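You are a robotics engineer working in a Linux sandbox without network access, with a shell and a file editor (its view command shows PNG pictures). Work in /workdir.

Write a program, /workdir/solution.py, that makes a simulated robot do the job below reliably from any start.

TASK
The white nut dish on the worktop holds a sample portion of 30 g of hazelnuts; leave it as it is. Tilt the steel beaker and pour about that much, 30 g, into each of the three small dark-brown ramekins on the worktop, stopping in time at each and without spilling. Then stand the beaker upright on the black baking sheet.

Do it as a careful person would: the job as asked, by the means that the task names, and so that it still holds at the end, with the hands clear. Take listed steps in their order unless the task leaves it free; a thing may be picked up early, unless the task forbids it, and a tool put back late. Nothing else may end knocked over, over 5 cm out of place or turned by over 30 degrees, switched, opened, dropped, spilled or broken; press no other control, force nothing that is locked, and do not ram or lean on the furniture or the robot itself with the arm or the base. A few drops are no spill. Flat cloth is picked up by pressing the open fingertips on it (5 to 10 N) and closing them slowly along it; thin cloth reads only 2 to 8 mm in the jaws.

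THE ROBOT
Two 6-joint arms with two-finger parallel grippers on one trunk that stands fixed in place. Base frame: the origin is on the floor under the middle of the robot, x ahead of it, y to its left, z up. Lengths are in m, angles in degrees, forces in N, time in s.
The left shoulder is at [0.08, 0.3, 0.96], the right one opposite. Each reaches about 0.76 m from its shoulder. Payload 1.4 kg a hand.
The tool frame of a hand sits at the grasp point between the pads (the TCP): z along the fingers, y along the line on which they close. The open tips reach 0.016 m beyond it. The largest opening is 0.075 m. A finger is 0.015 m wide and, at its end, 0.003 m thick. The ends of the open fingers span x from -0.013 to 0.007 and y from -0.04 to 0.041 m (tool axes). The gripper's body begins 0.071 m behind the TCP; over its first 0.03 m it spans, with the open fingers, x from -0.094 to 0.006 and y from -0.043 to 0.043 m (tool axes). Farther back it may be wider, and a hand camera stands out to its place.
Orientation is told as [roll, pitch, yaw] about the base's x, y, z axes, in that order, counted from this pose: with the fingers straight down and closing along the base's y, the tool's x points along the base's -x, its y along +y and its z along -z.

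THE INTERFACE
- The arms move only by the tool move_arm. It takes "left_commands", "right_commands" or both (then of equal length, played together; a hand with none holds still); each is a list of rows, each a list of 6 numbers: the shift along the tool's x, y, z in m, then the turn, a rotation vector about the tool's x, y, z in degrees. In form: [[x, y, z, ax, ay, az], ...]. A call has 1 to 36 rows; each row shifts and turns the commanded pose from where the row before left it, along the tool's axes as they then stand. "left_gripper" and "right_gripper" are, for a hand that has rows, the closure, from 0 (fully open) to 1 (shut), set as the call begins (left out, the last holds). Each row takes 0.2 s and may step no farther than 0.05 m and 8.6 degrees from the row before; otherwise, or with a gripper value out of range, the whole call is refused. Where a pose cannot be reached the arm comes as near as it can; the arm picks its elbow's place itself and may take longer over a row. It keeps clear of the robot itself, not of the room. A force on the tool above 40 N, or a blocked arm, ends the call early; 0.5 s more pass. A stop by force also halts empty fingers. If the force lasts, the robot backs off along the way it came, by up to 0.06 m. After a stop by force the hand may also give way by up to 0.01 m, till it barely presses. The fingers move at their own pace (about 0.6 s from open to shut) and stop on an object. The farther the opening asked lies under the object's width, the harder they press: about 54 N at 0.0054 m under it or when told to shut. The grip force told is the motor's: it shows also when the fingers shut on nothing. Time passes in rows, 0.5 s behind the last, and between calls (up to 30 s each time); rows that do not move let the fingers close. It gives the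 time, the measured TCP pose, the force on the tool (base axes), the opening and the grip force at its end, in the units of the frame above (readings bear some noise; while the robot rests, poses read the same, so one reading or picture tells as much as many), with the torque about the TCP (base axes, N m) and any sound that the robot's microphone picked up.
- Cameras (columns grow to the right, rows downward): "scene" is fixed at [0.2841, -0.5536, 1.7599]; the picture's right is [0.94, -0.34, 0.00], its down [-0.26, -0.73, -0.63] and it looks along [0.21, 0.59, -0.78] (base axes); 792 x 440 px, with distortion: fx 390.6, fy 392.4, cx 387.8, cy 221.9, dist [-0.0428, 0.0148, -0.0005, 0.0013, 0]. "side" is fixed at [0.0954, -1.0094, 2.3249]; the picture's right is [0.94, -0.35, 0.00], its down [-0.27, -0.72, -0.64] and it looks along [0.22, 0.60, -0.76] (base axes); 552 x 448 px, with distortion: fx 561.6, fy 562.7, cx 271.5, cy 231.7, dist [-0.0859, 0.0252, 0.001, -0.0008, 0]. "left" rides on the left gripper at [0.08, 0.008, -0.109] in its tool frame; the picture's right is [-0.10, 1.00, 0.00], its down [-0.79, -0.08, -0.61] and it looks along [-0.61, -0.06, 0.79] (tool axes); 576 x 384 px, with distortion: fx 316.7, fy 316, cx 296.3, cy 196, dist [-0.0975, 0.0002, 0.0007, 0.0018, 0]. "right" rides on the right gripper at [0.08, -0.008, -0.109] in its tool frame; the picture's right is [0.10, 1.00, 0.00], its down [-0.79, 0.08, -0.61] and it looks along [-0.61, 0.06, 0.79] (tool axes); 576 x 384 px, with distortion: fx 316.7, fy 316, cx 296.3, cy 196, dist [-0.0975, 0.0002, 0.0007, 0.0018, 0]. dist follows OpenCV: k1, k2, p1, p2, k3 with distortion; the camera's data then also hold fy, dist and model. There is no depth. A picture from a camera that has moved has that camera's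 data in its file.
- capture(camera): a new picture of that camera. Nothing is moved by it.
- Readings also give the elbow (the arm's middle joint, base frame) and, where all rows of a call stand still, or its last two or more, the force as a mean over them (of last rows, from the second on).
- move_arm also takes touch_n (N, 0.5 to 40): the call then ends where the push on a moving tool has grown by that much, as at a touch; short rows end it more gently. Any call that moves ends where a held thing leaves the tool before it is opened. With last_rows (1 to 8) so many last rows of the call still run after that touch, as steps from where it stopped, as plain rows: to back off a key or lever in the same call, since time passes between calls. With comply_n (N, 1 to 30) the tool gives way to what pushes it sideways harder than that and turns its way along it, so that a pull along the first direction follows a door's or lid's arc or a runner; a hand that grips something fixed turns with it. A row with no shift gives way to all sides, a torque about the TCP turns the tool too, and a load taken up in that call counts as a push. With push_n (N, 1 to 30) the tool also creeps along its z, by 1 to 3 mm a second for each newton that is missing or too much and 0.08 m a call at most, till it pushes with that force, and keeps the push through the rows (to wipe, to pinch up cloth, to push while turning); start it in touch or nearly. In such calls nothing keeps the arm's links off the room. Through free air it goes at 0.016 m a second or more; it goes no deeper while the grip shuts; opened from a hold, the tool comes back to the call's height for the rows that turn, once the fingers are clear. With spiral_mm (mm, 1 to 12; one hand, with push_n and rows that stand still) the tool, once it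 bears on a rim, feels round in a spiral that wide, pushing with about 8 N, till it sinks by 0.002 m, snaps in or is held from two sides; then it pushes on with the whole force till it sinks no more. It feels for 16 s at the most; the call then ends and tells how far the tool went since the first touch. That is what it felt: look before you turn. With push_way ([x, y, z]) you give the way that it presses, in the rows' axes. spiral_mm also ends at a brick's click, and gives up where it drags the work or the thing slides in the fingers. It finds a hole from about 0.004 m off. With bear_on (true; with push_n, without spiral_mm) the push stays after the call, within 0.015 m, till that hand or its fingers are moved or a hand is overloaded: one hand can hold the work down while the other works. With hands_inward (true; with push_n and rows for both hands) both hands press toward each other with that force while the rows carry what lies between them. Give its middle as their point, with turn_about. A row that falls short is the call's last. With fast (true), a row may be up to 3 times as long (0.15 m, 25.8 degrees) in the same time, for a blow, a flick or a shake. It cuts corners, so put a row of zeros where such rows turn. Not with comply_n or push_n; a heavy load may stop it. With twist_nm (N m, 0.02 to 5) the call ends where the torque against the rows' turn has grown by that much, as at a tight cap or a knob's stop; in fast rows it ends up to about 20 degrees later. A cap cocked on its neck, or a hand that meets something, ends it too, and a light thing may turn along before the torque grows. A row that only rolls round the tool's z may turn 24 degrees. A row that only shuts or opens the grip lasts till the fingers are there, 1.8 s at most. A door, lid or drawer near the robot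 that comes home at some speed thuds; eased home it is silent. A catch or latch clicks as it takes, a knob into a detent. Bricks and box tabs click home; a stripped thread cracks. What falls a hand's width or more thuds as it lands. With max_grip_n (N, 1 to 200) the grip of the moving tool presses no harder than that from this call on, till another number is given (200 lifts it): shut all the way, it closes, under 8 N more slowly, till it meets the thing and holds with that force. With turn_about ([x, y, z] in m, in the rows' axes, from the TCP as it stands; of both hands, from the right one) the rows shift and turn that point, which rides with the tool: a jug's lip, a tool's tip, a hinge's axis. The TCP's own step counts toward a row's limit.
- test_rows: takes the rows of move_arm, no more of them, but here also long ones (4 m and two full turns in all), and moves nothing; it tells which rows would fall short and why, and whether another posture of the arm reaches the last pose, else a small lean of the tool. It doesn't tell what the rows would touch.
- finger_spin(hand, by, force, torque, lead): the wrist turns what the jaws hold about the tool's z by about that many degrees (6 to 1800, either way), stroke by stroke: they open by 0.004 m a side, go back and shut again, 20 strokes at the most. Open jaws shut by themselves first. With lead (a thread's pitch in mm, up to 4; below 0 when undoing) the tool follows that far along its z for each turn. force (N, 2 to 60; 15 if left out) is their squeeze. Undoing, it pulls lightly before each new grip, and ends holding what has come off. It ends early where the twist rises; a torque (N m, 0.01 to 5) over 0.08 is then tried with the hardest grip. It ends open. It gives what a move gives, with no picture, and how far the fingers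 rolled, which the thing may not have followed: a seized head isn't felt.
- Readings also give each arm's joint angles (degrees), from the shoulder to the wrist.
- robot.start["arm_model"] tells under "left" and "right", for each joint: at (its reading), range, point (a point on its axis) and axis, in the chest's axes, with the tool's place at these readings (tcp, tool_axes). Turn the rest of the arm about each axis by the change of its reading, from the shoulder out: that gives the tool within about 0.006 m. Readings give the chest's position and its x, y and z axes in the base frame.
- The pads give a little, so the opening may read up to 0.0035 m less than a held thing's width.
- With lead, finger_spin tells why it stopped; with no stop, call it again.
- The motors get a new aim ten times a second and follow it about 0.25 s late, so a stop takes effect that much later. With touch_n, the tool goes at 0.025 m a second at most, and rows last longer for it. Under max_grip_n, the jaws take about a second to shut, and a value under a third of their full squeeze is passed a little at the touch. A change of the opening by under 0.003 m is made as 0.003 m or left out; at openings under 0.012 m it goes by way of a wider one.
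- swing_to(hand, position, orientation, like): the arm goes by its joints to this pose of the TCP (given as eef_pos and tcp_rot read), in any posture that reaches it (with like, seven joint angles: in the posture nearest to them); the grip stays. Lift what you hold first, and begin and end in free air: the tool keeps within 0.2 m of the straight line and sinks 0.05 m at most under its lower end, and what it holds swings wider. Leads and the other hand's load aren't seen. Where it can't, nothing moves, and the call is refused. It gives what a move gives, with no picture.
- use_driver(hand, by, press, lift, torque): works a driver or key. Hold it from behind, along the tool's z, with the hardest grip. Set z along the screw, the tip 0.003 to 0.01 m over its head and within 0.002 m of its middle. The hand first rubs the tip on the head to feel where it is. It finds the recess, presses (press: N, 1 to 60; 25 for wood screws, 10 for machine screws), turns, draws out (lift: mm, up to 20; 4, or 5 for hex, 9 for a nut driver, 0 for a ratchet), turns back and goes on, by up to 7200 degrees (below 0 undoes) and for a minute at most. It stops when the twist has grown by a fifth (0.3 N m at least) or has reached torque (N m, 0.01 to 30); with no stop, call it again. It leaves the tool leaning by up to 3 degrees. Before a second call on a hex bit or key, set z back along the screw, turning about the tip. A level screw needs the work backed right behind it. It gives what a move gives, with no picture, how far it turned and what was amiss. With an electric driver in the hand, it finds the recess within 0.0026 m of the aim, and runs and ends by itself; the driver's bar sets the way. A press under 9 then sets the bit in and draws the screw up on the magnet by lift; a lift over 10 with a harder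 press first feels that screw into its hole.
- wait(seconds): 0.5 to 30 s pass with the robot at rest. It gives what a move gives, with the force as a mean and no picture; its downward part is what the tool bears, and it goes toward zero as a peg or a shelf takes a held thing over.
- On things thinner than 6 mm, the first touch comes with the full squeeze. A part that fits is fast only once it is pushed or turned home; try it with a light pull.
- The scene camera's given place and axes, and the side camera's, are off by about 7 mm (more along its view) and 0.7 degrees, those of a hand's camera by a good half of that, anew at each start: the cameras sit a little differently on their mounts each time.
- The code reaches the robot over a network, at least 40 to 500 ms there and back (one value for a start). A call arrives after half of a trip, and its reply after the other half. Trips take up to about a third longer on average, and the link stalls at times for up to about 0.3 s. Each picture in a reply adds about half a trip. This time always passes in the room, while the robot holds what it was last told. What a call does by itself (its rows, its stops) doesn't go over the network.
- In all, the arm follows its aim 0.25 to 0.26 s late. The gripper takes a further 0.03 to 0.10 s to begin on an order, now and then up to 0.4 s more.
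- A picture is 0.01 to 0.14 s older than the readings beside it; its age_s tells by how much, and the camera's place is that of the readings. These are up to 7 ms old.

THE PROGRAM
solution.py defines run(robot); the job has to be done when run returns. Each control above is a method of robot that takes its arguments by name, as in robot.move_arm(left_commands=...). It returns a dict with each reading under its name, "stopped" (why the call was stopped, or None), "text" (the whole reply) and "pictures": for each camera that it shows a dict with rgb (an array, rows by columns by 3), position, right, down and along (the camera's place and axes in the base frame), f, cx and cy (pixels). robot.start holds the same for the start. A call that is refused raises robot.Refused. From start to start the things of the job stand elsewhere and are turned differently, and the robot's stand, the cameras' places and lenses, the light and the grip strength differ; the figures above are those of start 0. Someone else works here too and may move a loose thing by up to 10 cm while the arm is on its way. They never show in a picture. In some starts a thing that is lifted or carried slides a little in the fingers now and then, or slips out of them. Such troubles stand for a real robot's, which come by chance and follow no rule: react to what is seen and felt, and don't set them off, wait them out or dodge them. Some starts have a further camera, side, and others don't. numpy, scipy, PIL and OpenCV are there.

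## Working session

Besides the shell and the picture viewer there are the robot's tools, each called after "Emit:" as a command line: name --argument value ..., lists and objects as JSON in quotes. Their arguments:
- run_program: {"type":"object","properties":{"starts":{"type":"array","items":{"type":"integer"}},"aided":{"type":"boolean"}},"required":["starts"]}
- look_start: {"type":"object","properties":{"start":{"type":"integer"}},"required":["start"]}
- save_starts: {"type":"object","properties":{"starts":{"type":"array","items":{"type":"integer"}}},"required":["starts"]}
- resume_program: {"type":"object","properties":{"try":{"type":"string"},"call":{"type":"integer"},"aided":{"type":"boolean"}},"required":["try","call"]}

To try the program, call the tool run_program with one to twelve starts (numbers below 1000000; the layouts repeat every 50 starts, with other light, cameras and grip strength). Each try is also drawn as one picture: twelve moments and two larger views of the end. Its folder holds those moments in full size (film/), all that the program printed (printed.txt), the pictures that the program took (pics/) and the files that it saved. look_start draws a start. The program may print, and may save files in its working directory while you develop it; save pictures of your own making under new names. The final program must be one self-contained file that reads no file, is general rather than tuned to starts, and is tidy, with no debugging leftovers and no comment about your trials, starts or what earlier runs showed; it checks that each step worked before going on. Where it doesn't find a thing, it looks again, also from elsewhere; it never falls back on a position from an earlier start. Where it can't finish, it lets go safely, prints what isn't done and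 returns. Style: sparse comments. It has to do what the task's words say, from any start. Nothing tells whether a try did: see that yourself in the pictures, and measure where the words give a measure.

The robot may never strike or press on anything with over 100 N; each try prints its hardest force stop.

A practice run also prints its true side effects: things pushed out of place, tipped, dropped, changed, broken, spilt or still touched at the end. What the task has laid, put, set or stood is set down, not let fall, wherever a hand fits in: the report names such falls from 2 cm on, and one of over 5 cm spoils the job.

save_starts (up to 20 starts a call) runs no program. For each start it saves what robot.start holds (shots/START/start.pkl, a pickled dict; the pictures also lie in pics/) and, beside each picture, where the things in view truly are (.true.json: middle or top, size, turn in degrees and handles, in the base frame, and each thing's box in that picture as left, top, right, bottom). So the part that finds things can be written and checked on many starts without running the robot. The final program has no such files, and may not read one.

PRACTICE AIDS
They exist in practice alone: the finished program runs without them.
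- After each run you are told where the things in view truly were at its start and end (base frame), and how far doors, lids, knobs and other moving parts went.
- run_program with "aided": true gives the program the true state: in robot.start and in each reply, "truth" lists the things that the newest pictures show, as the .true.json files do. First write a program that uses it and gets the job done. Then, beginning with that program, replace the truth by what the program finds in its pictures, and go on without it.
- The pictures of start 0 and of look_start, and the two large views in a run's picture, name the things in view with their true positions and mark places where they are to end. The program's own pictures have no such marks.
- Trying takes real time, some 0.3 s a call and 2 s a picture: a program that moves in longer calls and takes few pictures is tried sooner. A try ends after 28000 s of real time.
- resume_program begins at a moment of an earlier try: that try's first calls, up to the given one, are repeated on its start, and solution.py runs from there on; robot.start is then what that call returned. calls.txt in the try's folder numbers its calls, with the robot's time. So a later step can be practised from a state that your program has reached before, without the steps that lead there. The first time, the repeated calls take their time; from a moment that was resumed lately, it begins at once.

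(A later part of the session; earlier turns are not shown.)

View /workdir/m.png

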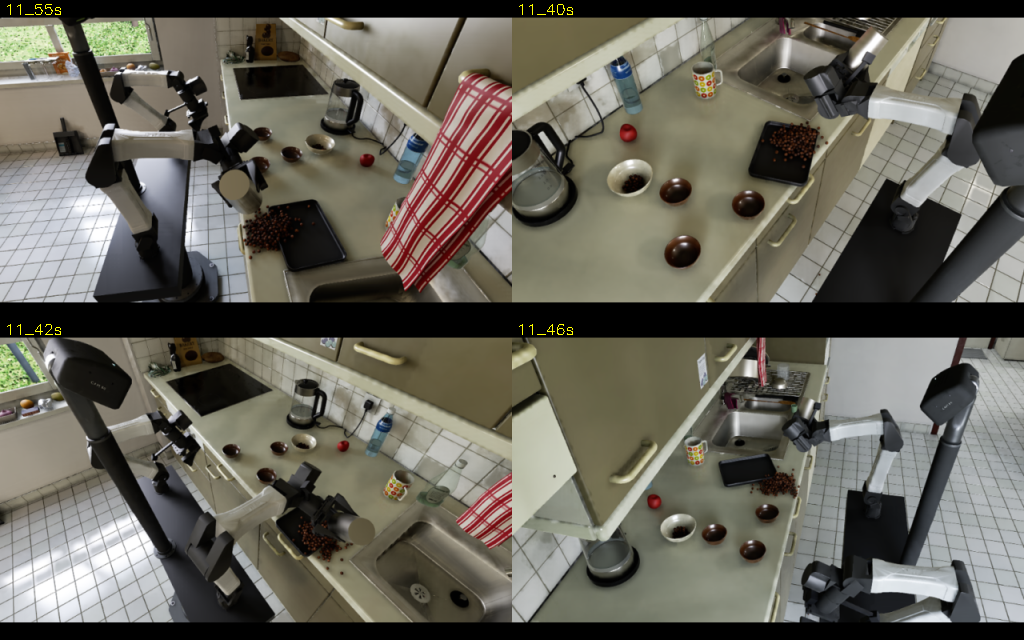

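```bash
cd /workdir; ls; ls src dev runs; cat src/a_kin.py src/b_arm.py
```

```text
dev
m.png
m1.png
m2.png
pics
runs
shots
solution.py
src
start0
dev:
arm0.py
base.py
cam.py
ctl0.py
e1.py
e10.py
e2.py
e3.py
e4.py
e5.py
e6.py
e7.py
e7base.py
e8.py
e9.py
f1.py
geo.py
hook.py
kin.py
lay.py
lib0.py
mont.py
ov.py
ov0.png
ov1.png
ov2.png
ov3.png
ov4.png
ov5.png
ov6.png
seq.py
z.png
z.py

runs:
003_start0
004_start0
005_start0
006_start0
007_start0
008_start0
009_start0
010_start0
011_start0
012_start0
013_start3
013_start4
013_start6
013_start7

src:
a_kin.py
b_arm.py
c_pic.py
d_disc.py
e_plan.py
"""Pours a 30 g portion of hazelnuts into each of three ramekins and stands the beaker on the sheet."""
import itertools

import cv2
import numpy as np
from scipy.optimize import least_squares
from scipy.spatial.transform import Rotation

TOP = 0.92
BEAKER_HEIGHT, BEAKER_FOOT, BEAKER_MOUTH = 0.125, 0.028, 0.036
RAMEKIN_HEIGHT, RAMEKIN_RADIUS = 0.041, 0.044
SHEET_SIZE, SHEET_HEIGHT = (0.24, 0.18), 0.018
PORTION = 30.0

SIDE = {'left': 1.0, 'right': -1.0}
UP = np.array([0.0, 0.0, 1.0])
FINGERS_DOWN = np.diag([-1.0, 1.0, -1.0])
LIMITS = np.array([[-140, 140], [-85, 115], [16, 170], [-84, 84], [-84, 84], [-116.5, 116.5]])
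UPPER_ARM, FOREARM, WRIST_TO_TCP = 0.264, np.array([0.245, 0.0, 0.06]), np.array([0.044, 0.0, 0.1663])
STIFFNESS = np.array([80.0, 80, 80, 10, 10, 10])
FRICTION = np.array([0.3, 0.7, 0.45, 0.5, 0.4, 0.3])
PARKED = np.array([0.0, -42, 135, 62, 0, 0])


class Trouble(Exception):
    pass


# Kinematics. A posture q holds the six joint angles in degrees; a pose is (position, axes).

def turn(axis, degrees):
    angle = np.radians(degrees)
    i, j = (axis + 1) % 3, (axis + 2) % 3
    m = np.zeros(np.shape(angle) + (3, 3))
    m[..., axis, axis] = 1
    m[..., i, i] = m[..., j, j] = np.cos(angle)
    m[..., j, i], m[..., i, j] = np.sin(angle), -np.sin(angle)
    return m


def unit(v):
    return np.asarray(v, float) / np.linalg.norm(v, axis=-1, keepdims=True)


def at_height(xy, z):
    return np.array([xy[0], xy[1], z])


def arm_base(hand):
    return np.array([0.06, 0.3 * SIDE[hand], 0.96])


def bearing(hand, place):
    away = np.asarray(place)[:2] - arm_base(hand)[:2]
    return np.degrees(np.arctan2(away[1], away[0]))


def forward(hand, q):
    """The tool's pose and points along the forearm and wrist."""
    q = np.asarray(q, float)
    axes = turn(2, q[..., 0]) @ turn(1, q[..., 1])
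    elbow = arm_base(hand) + turn(2, q[..., 0]) @ [0.02, 0, 0] + axes @ [0, 0, UPPER_ARM]
    axes = axes @ turn(1, q[..., 2] - 90)
    links = [elbow + axes @ (FOREARM * [share, 1, 1]) for share in (0.5, 0.75, 1)]
    axes = axes @ turn(1, q[..., 3] - 90)
    wrist = links[-1] + axes @ [0, 0, -0.074]
    links.append(wrist + axes @ [0.05, 0, 0])
    axes = axes @ turn(0, q[..., 4]) @ turn(2, q[..., 5]) @ FINGERS_DOWN
    return wrist + axes @ WRIST_TO_TCP, axes, np.stack(links, -2)


def inverse(hand, position, axes):
    wrist = position - axes @ WRIST_TO_TCP - arm_base(hand)
    q1 = np.degrees(np.arctan2(wrist[1], wrist[0]))
    m = turn(2, -q1) @ axes
    pitch = np.degrees(np.arctan2(-m[0, 2], -m[2, 2]))
    m = turn(1, -pitch) @ m
    q5, q6 = np.degrees([np.arcsin(np.clip(m[1, 2], -1, 1)), np.arctan2(-m[0, 1], -m[0, 0])])
    out = np.hypot(wrist[0], wrist[1]) - 0.02 + 0.074 * np.sin(np.radians(pitch))
    up = wrist[2] + 0.074 * np.cos(np.radians(pitch))
    fore = np.linalg.norm(FOREARM)
    bend = np.arccos(np.clip((out ** 2 + up ** 2 - UPPER_ARM ** 2 - fore ** 2) / (2 * UPPER_ARM * fore), -1, 1))
    q2 = np.degrees(np.arctan2(out, up) - np.arctan2(fore * np.sin(bend), UPPER_ARM + fore * np.cos(bend)))
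    q3 = np.degrees(bend + np.arctan2(FOREARM[2], FOREARM[0]))
    return np.array([q1, q2, q3, (pitch - q2 - q3) % 360 - 180, q5, q6])


def joint_room(postures):
    """Degrees left to the nearest limit; a bent elbow is kept in hand for lifting the load."""
    q = np.atleast_2d(postures)
    return min((q - LIMITS[:, 0] - [0, 0, 10, 0, 0, 0]).min(), (LIMITS[:, 1] - q).min())


def hand_axes(heading, pitch, roll=0.0):
    return turn(2, heading) @ turn(1, pitch - 90) @ turn(2, roll) @ FINGERS_DOWN


def camera_mount(hand):
    """The hand camera's place in the tool frame, and its right, down and along axes as rows."""
    s = SIDE[hand]
    u, _, v = np.linalg.svd([[-0.10 * s, 1, 0], [-0.79, -0.08 * s, -0.61], [-0.61, -0.06 * s, 0.79]])
    return np.array([0.08, 0.008 * s, -0.109]), u @ v


def droop(hand, q, load):
    """How far each joint gives under a load (kg) at the tool."""
    height = forward(hand, np.vstack([q, q + 0.01 * np.eye(6)]))[0][:, 2]
    return np.degrees(-9.81 * load * (height[1:] - height[0]) / np.radians(0.01) / STIFFNESS)


class Arm:
    """Moves one arm through postures, allowing for its droop and friction."""

    def __init__(self, robot, hand):
        self.robot, self.hand = robot, hand
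        self.load = 0.0
        self.take(robot.start)
        self.resync()

    def take(self, reply):
        s, angles = SIDE[self.hand], reply[self.hand + '_joint angles']
        self.measured = np.array([-s * angles[0], angles[1], angles[3], angles[4], s * (angles[5] - 90), s * angles[6]])
        self.opening = reply[self.hand + '_opening']

    def resync(self):
        self.q, self.lead, self.trim = self.measured.copy(), np.zeros(6), np.zeros(6)
        self.command = forward(self.hand, self.q - droop(self.hand, self.q, self.load))[:2]

    @property
    def pose(self):
        return forward(self.hand, self.measured)[:2]

    def rows(self, postures):
        rows = []
        for q in postures:
            self.lead = np.clip(self.lead + 3 * (q - self.q), -FRICTION, FRICTION)
            self.q = np.array(q, float)
            aim = q - droop(self.hand, q, self.load) + self.lead + self.trim
            position, axes, _ = forward(self.hand, np.clip(aim, LIMITS[:, 0] - 1, LIMITS[:, 1] + 1))
            shift = self.command[1].T @ (position - self.command[0])
            spin = Rotation.from_matrix(self.command[1].T @ axes).as_rotvec(degrees=True)
            parts = int(max(np.linalg.norm(shift) / 0.0499, np.linalg.norm(spin) / 8.59)) + 1
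            for k in range(parts):
                done = Rotation.from_rotvec(spin * k / parts, degrees=True).as_matrix()
                rows.append([float(v) for v in np.r_[done.T @ shift, spin] / parts])
            self.command = position, axes
        return rows

    def follow(self, postures, closure=None):
        rows = self.rows(postures)
        for first in range(0, len(rows), 36):
            order = {self.hand + '_commands': rows[first:first + 36]}
            if closure is not None:
                order[self.hand + '_gripper'] = closure
            reply = self.robot.move_arm(**order)
            self.take(reply)
            if reply['stopped']:
                self.resync()
                raise Trouble(f'the {self.hand} arm was stopped: {reply["stopped"]}')

    def steps(self, start, end, stride=0.042, angle=7.5):
        """Postures along the straight way in joint space, one for each row."""
        for count in itertools.count(1):
            path = np.linspace(start, end, count + 1)
            positions, axes, _ = forward(self.hand, path)
            spins = Rotation.from_matrix(np.swapaxes(axes[:-1], 1, 2) @ axes[1:]).magnitude()
            if np.linalg.norm(np.diff(positions, axis=0), axis=1).max() < stride and np.degrees(spins.max()) < angle:
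                return list(path[1:])

    def way(self, *postures, **pace):
        stops = [self.q, *postures]
        return [q for start, end in zip(stops, stops[1:]) for q in self.steps(start, end, **pace)]

    def go(self, *postures, closure=None, **pace):
        self.follow(self.way(*postures, **pace), closure)

    def miss(self):
        return forward(self.hand, self.q)[0] - self.pose[0]

    def settle(self, within=0.002, tries=3):
        for _ in range(tries):
            if np.linalg.norm(self.miss()) < within:
                return
            error = self.q - self.measured
            stuck = np.abs(error) > 0.12
            self.trim += np.where(stuck, np.where(error * self.lead > 0, 0.9, 0.3) * error, 0)
            self.lead = np.where(stuck, FRICTION * np.sign(error), self.lead)
            self.follow([self.q])

    def weigh(self, trust=1.0):
        """Corrects the load from how far the wrist hangs below its posture."""
        per_kg = droop(self.hand, self.q, 1.0)
        self.load = float(np.clip(self.load + trust * (self.measured - self.q)[3] / per_kg[3], 0.05, 0.5))

    def picture(self):
        return Picture(self.robot.capture(camera=self.hand)['pictures'][self.hand])
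```

```bash
cd /workdir; cat src/c_pic.py src/d_disc.py src/e_plan.py; cat dev/hook.py dev/f1.py dev/lay.py dev/seq.py dev/mont.py
```

```text
# Seeing.

class Picture:
    def __init__(self, data):
        self.rgb = np.asarray(data['rgb'], np.float32)
        self.eye = np.array(data['position'], float)
        self.axes = np.array([data['right'], data['down'], data['along']], float)
        self.focal = np.array([data['f'], data.get('fy', data['f'])])
        self.middle = np.array([data['cx'], data['cy']])
        self.dist = data.get('dist', [0] * 5)

    def project(self, points):
        seen = (np.asarray(points) - self.eye) @ self.axes.T
        depth = np.maximum(seen[..., 2], 1e-3)
        x, y = seen[..., 0] / depth, seen[..., 1] / depth
        k1, k2, p1, p2, k3 = self.dist
        r2 = x * x + y * y
        gain = 1 + r2 * (k1 + r2 * (k2 + r2 * k3))
        bent = np.stack([x * gain + 2 * p1 * x * y + p2 * (r2 + 2 * x * x),
                         y * gain + p1 * (r2 + 2 * y * y) + 2 * p2 * x * y], -1)
        return np.where(r2[..., None] < 2.2, bent * self.focal + self.middle, -1e3)

    def sample(self, points, image=None):
        """Colours at a 2-D array of points; NaN outside the picture."""
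        pixels = self.project(points).astype(np.float32)
        return cv2.remap(self.rgb if image is None else image, pixels, None, cv2.INTER_LINEAR,
                         borderValue=(np.nan,) * 3)


def grid(xs, ys, z):
    x, y = np.meshgrid(xs, ys, indexing='ij')
    return np.stack([x, y, np.full_like(x, z)], -1)


def worktop_colour(picture, place, span=0.15):
    offsets = np.linspace(-span, span, 60)
    colours = picture.sample(grid(place[0] + offsets, place[1] + offsets, TOP)).reshape(-1, 3)
    colours = colours[np.isfinite(colours[:, 0])]
    if len(colours) < 50:
        return np.median(picture.rgb, (0, 1))
    return np.median(colours[colours[:, 1] > 0.5 * np.percentile(colours[:, 1], 80)], 0)


def tones(picture, place):
    """An image of three layers: dark-or-brown (0 to 1), and darkness and redness against the worktop."""
    ratio = np.log((picture.rgb / worktop_colour(picture, place) + 0.05) / 1.05).astype(np.float32)
    dark, red = -ratio.mean(-1), cv2.GaussianBlur(ratio[..., 0] - ratio[..., 1:].mean(-1), (0, 0), 0.7)
    return np.dstack([np.tanh(np.maximum(dark - 0.15, 0) + np.maximum(red, 0) / 0.4), dark, red])


def disc_scores(layer, radius):
    """For each cell, how fully the layer falls off at this radius (in cells) around it."""
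    pad = int(radius) + 6
    padded = np.pad(layer, pad, constant_values=np.nan)

    def ring(distance, angle):
        i, j = pad + int(round(distance * np.cos(angle))), pad + int(round(distance * np.sin(angle)))
        return padded[i:i + layer.shape[0], j:j + layer.shape[1]]

    return np.mean([np.nan_to_num(ring(radius - 1.7, a) - np.minimum(ring(radius + 1, a), ring(radius + 2, a)))
                    for a in np.arange(36) * np.pi / 18], 0)


class Rim:
    """A level rim as one picture shows it: an ellipse in the plane where it was sought."""
    ANGLES = np.arange(72) * np.pi / 36
    WAYS = np.stack([np.cos(ANGLES), np.sin(ANGLES), 0 * ANGLES], 1)
    TERMS = np.stack([ANGLES * 0 + 1, np.cos(ANGLES), np.sin(ANGLES), np.cos(2 * ANGLES), np.sin(2 * ANGLES)], 1)

    def __init__(self, picture, layers, middle, size, radius):
        self.picture, self.middle = picture, np.array(middle, float)
        self.shape = np.array([size, 0, 0, 0, 0])
        for spread in (0.07, 0.015):
            self.fit(layers, spread * size)
        ray = self.middle - picture.eye
        heading = 2 * np.arctan2(ray[1], ray[0])
        across = self.shape[0] - self.shape[3] * np.cos(heading) - self.shape[4] * np.sin(heading)
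        self.place = picture.eye + ray * radius / across

    def fit(self, layers, spread):
        radii = self.shape[0] * np.arange(0.6, 1.4, 0.005)
        seen = self.picture.sample(self.middle + radii[:, None] * self.WAYS[:, None], layers)
        fall = np.nan_to_num(np.roll(seen, 4, 1) - np.roll(seen, -4, 1))
        edge = np.clip(fall[..., 0] / 0.4, 0, 1) + 0.5 * np.clip(fall[..., 1] / 0.6 - 0.2, 0, 1)
        edge[:, :4] = edge[:, -4:] = 0

        def cells(shapes):
            return np.clip(np.rint((shapes @ self.TERMS.T - radii[0]) / (radii[1] - radii[0])), 6, 153).astype(int)

        dice, rows = np.random.default_rng(0), np.arange(72)
        for narrowing in (1, 0.5, 0.25):
            shapes = self.shape + dice.normal(size=(6000, 5)) * spread * narrowing * [1, 1, 1, 0.5, 0.5]
            soft = cv2.GaussianBlur(edge, (0, 1), 1 + 3 * narrowing)
            self.shape = shapes[soft[rows, cells(shapes)].sum(1).argmax()]
        window = cells(self.shape)[:, None] + np.arange(-6, 7)
        weights = edge[rows[:, None], window] ** 2 + 1e-6
        found, clear = (weights * radii[window]).sum(1) / weights.sum(1), np.minimum(weights.max(1), 1)
        self.shape = least_squares(lambda s: np.r_[(self.TERMS @ s - found) * clear, 0.3 * s[3:]], self.shape,
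                                   loss='cauchy', f_scale=0.0005, x_scale=0.001).x
        self.quality = np.mean((clear > 0.25) & (np.abs(self.TERMS @ self.shape - found) < 0.0012))
        self.middle[:2] += self.shape[1:3]
        self.shape[1:3] = 0


def find_rim(picture, place, radius, span=0.13):
    """The dark round opening near a place, for a camera whose own place is only roughly known."""
    layers = tones(picture, place)
    offsets = np.arange(-span, span, 0.002)
    layer = picture.sample(grid(place[0] + offsets, place[1] + offsets, place[2]), layers)[..., 0]
    sizes = radius * np.arange(0.82, 1.27, 0.05)
    scores = np.array([disc_scores(layer, size / 0.002) for size in sizes]) - 1.5 * np.hypot(*np.meshgrid(offsets, offsets))
    k, i, j = np.unravel_index(scores.argmax(), scores.shape)
    rim = Rim(picture, layers, place + np.array([offsets[i], offsets[j], 0]), sizes[k], radius)
    return rim if rim.quality > 0.55 else None


# Planning.

GRIP_PITCH, GRIP_HEIGHT = 17.0, 0.088
LIP_ABOVE_RIM, LIP_BEFORE_MIDDLE = 0.032, 0.012


class Grip:
    """Where the beaker's mouth and axis lie in the tool frame."""

    def __init__(self, pitch=GRIP_PITCH, height=GRIP_HEIGHT, beyond=0.0):
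        axes = hand_axes(0, pitch)
        self.pitch, self.height, self.beyond = pitch, height, beyond
        self.axis = axes.T @ UP
        self.mouth = axes.T @ [beyond, 0, BEAKER_HEIGHT - height]

    def tilt(self, hand, q):
        return np.degrees(np.arccos((forward(hand, q)[1] @ self.axis)[..., 2]))

    def rolled(self, hand, q, tilt):
        """The posture with only its last joint changed so that the beaker has this tilt."""
        rolls = np.arange(30.0, 150.0)
        postures = np.tile(q, (len(rolls), 1))
        postures[:, 5] = -SIDE[hand] * rolls
        return np.r_[q[:5], -SIDE[hand] * np.interp(tilt, self.tilt(hand, postures), rolls)]


def looking_posture(hand, target, heading, pitch, roll, distance):
    """Rolls the hand so that its camera looks down at the target, past the fingers and what they hold."""
    eye, camera = camera_mount(hand)
    axes = hand_axes(heading, pitch, -SIDE[hand] * roll)
    ray = unit(np.array([-SIDE[hand] * 0.66, -0.2, 1]) @ camera)
    return inverse(hand, target - axes @ (eye + distance * ray), axes)


def pouring_posture(hand, grip, rim, heading, pitch, tilt):
    g, p = np.radians([grip.pitch, pitch])
    roll = np.degrees(np.arccos((np.cos(np.radians(tilt)) - np.sin(g) * np.sin(p)) / (np.cos(g) * np.cos(p))))
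    axes = hand_axes(heading, pitch, -SIDE[hand] * roll)
    axis = axes @ grip.axis
    lip = rim + LIP_ABOVE_RIM * UP - LIP_BEFORE_MIDDLE * unit(axis * [1, 1, 0])
    return inverse(hand, lip + BEAKER_MOUTH * unit(UP - axis[2] * axis) - axes @ grip.mouth, axes)


import time, pickle
np.set_printoptions(precision=4, suppress=True, linewidth=170)
class Spy:
    """dev wrapper: logs calls and saves pictures"""
    def __init__(s, robot):
        s._r = robot; s.start = robot.start; s.Refused = robot.Refused; s.n = 0; s.last = robot.start; s.tag = ''; s.truth = robot.start.get('truth'); s.t0 = time.time(); s.calls = 0; s.extra = None
    def __getattr__(s, k):
        f = getattr(s._r, k)
        def g(**a):
            t = time.time(); r = f(**a); s.calls += 1
            if r.get('truth'): s.truth = r['truth']
            if k == 'capture':
                s.n += 1
                pickle.dump(dict(r, readings={k: v for k, v in s.last.items() if k not in ('pictures', 'text', 'arm_model', 'truth')}, extra=s.extra, call=s.calls), open('snap_%03d_%s_%s.pkl' % (s.n, a['camera'], s.tag), 'wb'))
            elif 'clock' in r:
                s.last = r
                odd = [l for l in r['text'].split('\n') if l and not l.startswith(('left_', 'right_', 'chest', 'clock', 'truth')) and 'joints allow' not in l]
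                if odd or r['stopped']: print('   !!', s.calls, k, r['stopped'], odd)
            return r
        return g
def things(robot, name):
    return [t for t in robot.truth if t['name'] == name]
def note(robot, arm, tag):
    print('%-10s call %d t %.0f real %.0f' % (tag, robot.calls, robot.last['clock'], time.time() - robot.t0), 'dq', (arm.measured - arm.q).round(1), 'miss', (1000 * arm.miss()).round(1), 'load %.3f open %.4f' % (arm.load, arm.opening))
class Picture:
    def __init__(s, d): s.d = d
def view(hand,target,head,P,roll,x=0.63,y=-0.2,d=0.22):
    at,C=camera_mount(hand); R=hand_axes(head,P,-SIDE[hand]*roll); ray=unit(np.array([-SIDE[hand]*x,y,1])@C)
    return inverse(hand, target-R@(at+d*ray),R)
def run(robot):
    robot = Spy(robot); L, A = Arm(robot, 'left'), Arm(robot, 'right'); h = 'right'
    def snap(cam, tag): robot.tag = tag; robot.capture(camera=cam)
    b = np.array(things(robot, 'steel beaker')[0]['centre']); rams = [np.array(t['centre']) for t in things(robot, 'ramekin')]
    L.go(PARKED); A.go(PARKED); note(robot, A, 'park')
    snap('scene', 'park')
    if 'side' in robot.start['pictures']: snap('side', 'park')
    rams = [np.array(t['centre']) for t in things(robot, 'ramekin')]; dish = [np.array(t['centre']) for t in things(robot, 'nut dish')]
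    hd = bearing(h, b); u = turn(2, hd)[:, 0]
    look = view(h, at_height(b, 1.045), hd, 15, 90, d=0.22); print(look, joint_room(look))
    A.go(np.array([0, -25, 100, 45, 0, 30.]), look); note(robot, A, 'look'); snap(h, 'look')
    b = np.array((things(robot, 'steel beaker') or [dict(centre=b)])[0]['centre']); hd = bearing(h, b); u = turn(2, hd)[:, 0]
    R = hand_axes(hd, 20); at = lambda back, up: inverse(h, at_height(b, TOP + .08 + up) - back * u, R)
    A.go(at(.11, .11), at(.11, .04)); note(robot, A, 'far'); snap(h, 'far')
    A.go(at(.065, .005), stride=.025); note(robot, A, 'pre'); A.settle(); note(robot, A, 'pre'); snap(h, 'pre')
    b = np.array((things(robot, 'steel beaker') or [dict(centre=b)])[0]['centre'])
    A.go(at(0, 0), stride=.02); note(robot, A, 'at'); snap(h, 'at')
    A.follow([A.q] * 3, closure=1.0); note(robot, A, 'shut')
    A.load = .27; A.go(at(0.01, .08), stride=.025); note(robot, A, 'lift'); A.weigh(); snap(h, 'lift'); print(things(robot, 'steel beaker'), A.pose[0])
    for i, c in enumerate(sorted(rams, key=lambda c: c[1])):
        q = view(h, at_height(c, .94), bearing(h, c), 22, 75)
        if joint_room(q) < 0: continue
        A.go(q); note(robot, A, 'ram'); A.weigh(.5); snap(h, 'ram%d' % i); print(things(robot, 'steel beaker'), A.pose[0])
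    q = inverse(h, np.array([.58, -.3, 1.13]), hand_axes(0, 10, 75)); A.go(q)
    q = q + [0, -12, 0, 45, -75, 40]; A.go(q); robot.wait(seconds=8); snap(h, 'dump')
import json,pickle,numpy as np,os
def load():
    out={}
    for s in sorted(int(d) for d in os.listdir('/workdir/shots')):
        f=f'/workdir/shots/{s}/start.pkl'
        if not os.path.exists(f): continue
        st=pickle.load(open(f,'rb')); T={}
        for c in st['pictures']:
            for t in json.load(open(f'/workdir/shots/{s}/pics/000_{c}.true.json'))['things']: T[(t['name'],tuple(t['centre']))]=t
        g=lambda n:[t for t in T.values() if t['name']==n]
        hx=[t['handles'][0] for t in T.values() if t['name']=='bowl cupboard drawer']
        out[s]=dict(st=st,beaker=g('steel beaker'),ram=g('ramekin'),sheet=g('small baking sheet'),dish=g('nut dish'),handle=hx,all=list(T.values()))
    return out
if __name__=='__main__':
    for s,L in load().items():
        d=lambda p,y:np.hypot(p[0]-.06,p[1]-y)
        b=L['beaker'][0]['centre']; sh=L['sheet'][0]
        print(f"{s:2d} cam",np.round(L['st']['pictures']['scene']['position'],2),'B(%.2f,%.2f) R%.2f L%.2f'%(b[0],b[1],d(b,-.3),d(b,.3)),'|',' '.join('(%.2f,%5.2f)R%.2f L%.2f'%(*r['centre'][:2],d(r['centre'],-.3),d(r['centre'],.3)) for r in sorted(L['ram'],key=lambda r:r['centre'][1])),'| S(%.2f,%.2f) %4d'%(*sh['centre'][:2],sh['yaw']),'H',np.round(L['handle'][0][:2],2) if L['handle'] else None)
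import sys,glob,pickle,cv2,numpy as np,re
run,pat,box,sc,cols=sys.argv[1],sys.argv[2],[int(v) for v in sys.argv[3].split(',')],float(sys.argv[4]),int(sys.argv[5])
ims=[]
for f in sorted(glob.glob(f'/workdir/runs/{run}*/snap*')):
    k=f.split('/')[-1][9:-4]
    if not re.search(pat,k): continue
    im=list(pickle.load(open(f,'rb'))['pictures'].values())[0]['rgb'][:,:,::-1].astype('f4');im=im*85/im.mean()
    im=(np.clip(im/220,0,1)**0.6*255).astype('u1')[box[1]:box[3],box[0]:box[2]]
    im=cv2.resize(im,None,fx=sc,fy=sc,interpolation=cv2.INTER_CUBIC if sc>1 else cv2.INTER_AREA);cv2.putText(im,f.split('/')[-2][9:]+' '+f.split('/')[-1][5:8]+k,(4,14),0,0.5,(0,0,255),1);ims.append(im)
while len(ims)%cols: ims.append(ims[0]*0)
cv2.imwrite('/workdir/m.png',np.vstack([np.hstack(ims[i:i+cols]) for i in range(0,len(ims),cols)]))
import sys,cv2,numpy as np
out,cols,scale=sys.argv[1],int(sys.argv[2]),float(sys.argv[3])
ims=[]
for f in sys.argv[4:]:
    im=cv2.imread(f); im=cv2.resize(im,None,fx=scale,fy=scale,interpolation=cv2.INTER_CUBIC if scale>1 else cv2.INTER_AREA)
    cv2.putText(im,f.split('/')[-1][:-4],(4,14),0,0.5,(0,255,255),1); ims.append(im)
h=max(i.shape[0] for i in ims);w=max(i.shape[1] for i in ims)
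ims=[cv2.copyMakeBorder(i,0,h-i.shape[0],0,w-i.shape[1],0) for i in ims]
while len(ims)%cols: ims.append(np.zeros_like(ims[0]))
cv2.imwrite(out,np.vstack([np.hstack(ims[i:i+cols]) for i in range(0,len(ims),cols)]))
```

View /workdir/start0/pics/000_scene.png

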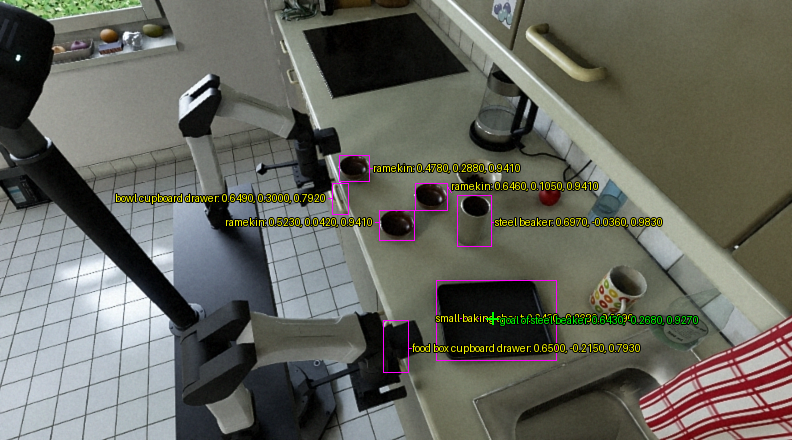

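```bash
cd /workdir; python dev/lay.py; ls runs/013_start3; python dev/seq.py 013 'ram' 0,0,576,384 0.6 4 && echo ok
```

```text
 0 cam [ 0.28 -0.55  1.76] B(0.70,-0.04) R0.69 L0.72 | (0.52, 0.04)R0.58 L0.53 (0.65, 0.10)R0.71 L0.62 (0.48, 0.29)R0.72 L0.42 | S(0.64,-0.27)  164 H [0.42 0.3 ]
 1 cam [ 0.41 -0.61  1.81] B(0.71,-0.10) R0.68 L0.77 | (0.48, 0.07)R0.56 L0.48 (0.67, 0.10)R0.73 L0.65 (0.64, 0.26)R0.81 L0.58 | S(0.61,-0.32)   88 H [0.42 0.3 ]
 2 cam [ 0.18 -0.49  1.76] B(0.72,-0.06) R0.70 L0.75 | (0.51, 0.15)R0.64 L0.47 (0.73, 0.19)R0.83 L0.68 (0.67, 0.32)R0.87 L0.61 | S(0.62,-0.25)  164 H [0.47 0.35]
 3 cam [ 0.34 -0.82  1.61] B(0.58,-0.15) R0.54 L0.69 | (0.47,-0.03)R0.49 L0.52 (0.62, 0.03)R0.65 L0.62 (0.52, 0.20)R0.68 L0.47 | S(0.56,-0.35)   94 H [0.37 0.25]
 4 cam [0.07 0.39 1.77] B(0.68,-0.16) R0.63 L0.77 | (0.43,-0.04)R0.45 L0.50 (0.62, 0.04)R0.65 L0.62 (0.48, 0.16)R0.62 L0.44 | S(0.46,-0.28)  110 H [0.37 0.25]
 5 cam [ 0.22 -0.57  1.79] B(0.77,-0.08) R0.74 L0.80 | (0.52, 0.03)R0.56 L0.53 (0.72, 0.11)R0.78 L0.69 (0.59, 0.24)R0.76 L0.53 | S(0.71,-0.34)  154 H [0.47 0.25]
 6 cam [-0.01 -0.55  1.72] B(0.61,-0.03) R0.61 L0.64 | (0.46, 0.01)R0.51 L0.50 (0.63, 0.12)R0.71 L0.60 (0.43, 0.24)R0.66 L0.37 | S(0.47,-0.28)    0 H [0.37 0.25]
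 7 cam [0.24 0.86 1.91] B(0.64,-0.16) R0.59 L0.74 | (0.46,-0.11)R0.44 L0.58 (0.62, 0.03)R0.65 L0.62 (0.47, 0.08)R0.56 L0.47 | S(0.61,-0.39) -153 H [0.37 0.2 ]
 9 cam [0.25 0.52 1.73] B(0.64,0.03) R0.66 L0.64 | (0.51, 0.05)R0.57 L0.52 (0.62, 0.18)R0.74 L0.58 (0.49, 0.23)R0.68 L0.44 | S(0.60,-0.21) -174 H [0.37 0.35]
10 cam [ 0.43 -0.8   1.61] B(0.58,-0.12) R0.55 L0.67 | (0.44, 0.01)R0.49 L0.47 (0.57, 0.05)R0.62 L0.57 (0.45, 0.25)R0.67 L0.39 | S(0.40,-0.31)   85 H [0.32 0.25]
12 cam [ 0.14 -0.57  1.72] B(0.73,-0.11) R0.70 L0.79 | (0.47, 0.01)R0.52 L0.50 (0.67, 0.07)R0.71 L0.65 (0.61, 0.22)R0.76 L0.55 | S(0.55,-0.29)   -4 H [0.42 0.3 ]
13 cam [ 0.55 -0.8   1.69] B(0.80,-0.07) R0.78 L0.83 | (0.53, 0.05)R0.58 L0.53 (0.71, 0.09)R0.76 L0.68 (0.56, 0.21)R0.71 L0.50 | S(0.68,-0.36)   78 H [0.47 0.25]
14 cam [0.12 0.6  2.1 ] B(0.65,-0.10) R0.62 L0.71 | (0.52,-0.04)R0.53 L0.57 (0.66, 0.01)R0.68 L0.66 (0.51, 0.17)R0.66 L0.47 | S(0.58,-0.30)  -46 H [0.42 0.3 ]
15 cam [0.45 0.55 1.78] B(0.78,-0.02) R0.77 L0.79 | (0.61, 0.07)R0.66 L0.60 (0.73, 0.19)R0.83 L0.68 (0.54, 0.29)R0.76 L0.48 | S(0.61,-0.25)   23 H [0.47 0.35]
16 cam [ 0.19 -0.63  1.77] B(0.58,-0.16) R0.54 L0.69 | (0.52,-0.01)R0.55 L0.56 (0.66, 0.04)R0.69 L0.66 (0.49, 0.21)R0.67 L0.43 | S(0.65,-0.34)  163 H [0.42 0.25]
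17 cam [ 0.18 -1.38  2.09] B(0.60,-0.07) R0.58 L0.65 | (0.42, 0.05)R0.50 L0.43 (0.56, 0.14)R0.67 L0.53 (0.41, 0.27)R0.67 L0.35 | S(0.57,-0.30)  140 H [0.32 0.3 ]
18 cam [ 0.48 -0.9   1.9 ] B(0.75,0.02) R0.76 L0.75 | (0.58, 0.12)R0.67 L0.55 (0.77, 0.18)R0.86 L0.72 (0.59, 0.26)R0.78 L0.54 | S(0.71,-0.20)  167 H [0.52 0.4 ]
19 cam [ 0.23 -0.62  1.71] B(0.71,-0.11) R0.68 L0.77 | (0.52, 0.02)R0.56 L0.54 (0.66, 0.10)R0.72 L0.63 (0.62, 0.24)R0.78 L0.57 | S(0.65,-0.32)    7 H [0.47 0.25]
20 cam [ 0.4  -0.69  1.73] B(0.64,-0.07) R0.62 L0.68 | (0.46, 0.01)R0.51 L0.49 (0.56, 0.15)R0.67 L0.52 (0.39, 0.17)R0.58 L0.35 | S(0.48,-0.25)    6 H [0.32 0.3 ]
21 cam [0.34 0.43 1.86] B(0.76,-0.14) R0.72 L0.83 | (0.63,-0.01)R0.63 L0.65 (0.66, 0.12)R0.73 L0.62 (0.61, 0.24)R0.77 L0.56 | S(0.53,-0.35)   -6 H [0.42 0.25]
22 cam [0.17 0.7  2.02] B(0.68,-0.07) R0.66 L0.72 | (0.48, 0.09)R0.58 L0.47 (0.62, 0.15)R0.72 L0.58 (0.50, 0.30)R0.74 L0.44 | S(0.61,-0.31) -177 H [0.37 0.3 ]
23 cam [ 0.25 -0.78  1.68] B(0.69,-0.10) R0.66 L0.74 | (0.45,-0.02)R0.48 L0.50 (0.63, 0.04)R0.66 L0.63 (0.47, 0.21)R0.65 L0.42 | S(0.54,-0.35)   53 H [0.37 0.25]
24 cam [ 0.14 -0.54  1.81] B(0.71,-0.12) R0.67 L0.77 | (0.50,-0.04)R0.52 L0.56 (0.62, 0.04)R0.65 L0.62 (0.57, 0.19)R0.70 L0.52 | S(0.50,-0.31) -178 H [0.37 0.25]
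25 cam [ 0.26 -1.41  2.09] B(0.53,-0.15) R0.49 L0.65 | (0.48, 0.00)R0.52 L0.52 (0.62, 0.09)R0.68 L0.60 (0.51, 0.24)R0.70 L0.45 | S(0.55,-0.36)   90 H [0.42 0.25]
26 cam [-0.05 -0.66  2.03] B(0.62,0.04) R0.66 L0.62 | (0.49, 0.08)R0.58 L0.49 (0.62, 0.22)R0.77 L0.57 (0.44, 0.27)R0.68 L0.38 | S(0.61,-0.27) -172 H [0.37 0.35]
27 cam [0.13 0.43 1.77] B(0.58,-0.16) R0.54 L0.70 | (0.43,-0.03)R0.46 L0.50 (0.56, 0.11)R0.64 L0.53 (0.43, 0.17)R0.60 L0.40 | S(0.51,-0.34)   -2 H [0.32 0.25]
28 cam [ 0.5  -1.01  1.95] B(0.60,-0.08) R0.58 L0.66 | (0.47,-0.06)R0.48 L0.55 (0.63, 0.08)R0.69 L0.62 (0.52, 0.12)R0.62 L0.49 | S(0.56,-0.33) -104 H [0.37 0.25]
29 cam [ 0.2  -1.08  1.89] B(0.61,-0.21) R0.56 L0.75 | (0.57,-0.08)R0.55 L0.63 (0.69, 0.06)R0.72 L0.67 (0.56, 0.13)R0.66 L0.53 | S(0.59,-0.41)    2 H [0.42 0.2 ]
30 cam [0.29 0.45 1.81] B(0.72,-0.09) R0.69 L0.77 | (0.49, 0.01)R0.53 L0.52 (0.65, 0.09)R0.71 L0.63 (0.53, 0.16)R0.66 L0.49 | S(0.65,-0.30) -172 H [0.42 0.3 ]
31 cam [ 0.17 -0.48  1.76] B(0.76,-0.00) R0.76 L0.76 | (0.56, 0.08)R0.63 L0.55 (0.71, 0.16)R0.80 L0.66 (0.58, 0.25)R0.76 L0.53 | S(0.66,-0.25)  -52 H [0.52 0.3 ]
32 cam [ 0.47 -0.84  1.58] B(0.65,-0.13) R0.61 L0.73 | (0.50, 0.01)R0.53 L0.53 (0.62, 0.16)R0.72 L0.58 (0.49, 0.22)R0.67 L0.44 | S(0.46,-0.26)    3 H [0.37 0.35]
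33 cam [ 0.12 -0.67  1.72] B(0.71,-0.16) R0.66 L0.80 | (0.49,-0.13)R0.47 L0.61 (0.67,-0.04)R0.66 L0.69 (0.50, 0.12)R0.61 L0.47 | S(0.57,-0.35) -159 H [0.42 0.2 ]
34 cam [0.09 0.41 1.76] B(0.74,-0.14) R0.70 L0.81 | (0.47,-0.02)R0.50 L0.53 (0.63, 0.05)R0.66 L0.62 (0.48, 0.16)R0.62 L0.44 | S(0.64,-0.38)   -2 H [0.42 0.25]
35 cam [ 0.55 -0.87  1.56] B(0.72,-0.08) R0.70 L0.76 | (0.51,-0.01)R0.53 L0.55 (0.68, 0.11)R0.74 L0.65 (0.52, 0.21)R0.69 L0.47 | S(0.62,-0.34)  -11 H [0.47 0.25]
36 cam [ 0.04 -0.72  2.05] B(0.72,-0.06) R0.71 L0.76 | (0.55, 0.07)R0.61 L0.54 (0.68, 0.15)R0.77 L0.64 (0.48, 0.27)R0.71 L0.42 | S(0.56,-0.31) -102 H [0.42 0.3 ]
37 cam [ 0.41 -0.63  1.74] B(0.69,0.00) R0.70 L0.70 | (0.48, 0.06)R0.55 L0.49 (0.61, 0.14)R0.70 L0.57 (0.45, 0.27)R0.69 L0.39 | S(0.54,-0.25)   35 H [0.37 0.35]
38 cam [0.1  0.48 1.72] B(0.66,-0.10) R0.63 L0.72 | (0.54,-0.03)R0.55 L0.58 (0.61, 0.09)R0.68 L0.59 (0.49, 0.22)R0.68 L0.44 | S(0.51,-0.35)  154 H [0.37 0.25]
39 cam [ 0.12 -0.58  1.74] B(0.60,-0.03) R0.61 L0.63 | (0.48, 0.08)R0.57 L0.48 (0.63, 0.17)R0.73 L0.58 (0.49, 0.26)R0.71 L0.43 | S(0.54,-0.32)   95 H [0.37 0.3 ]
calls.txt
film
film.png
pics
printed.txt
snap_001_scene_park.pkl
snap_002_side_park.pkl
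snap_003_right_look.pkl
snap_004_right_far.pkl
snap_005_right_pre.pkl
snap_006_right_at.pkl
snap_007_right_lift.pkl
snap_008_right_ram0.pkl
snap_009_right_ram1.pkl
snap_010_right_ram2.pkl
snap_011_right_dump.pkl
solution.py
ok
```

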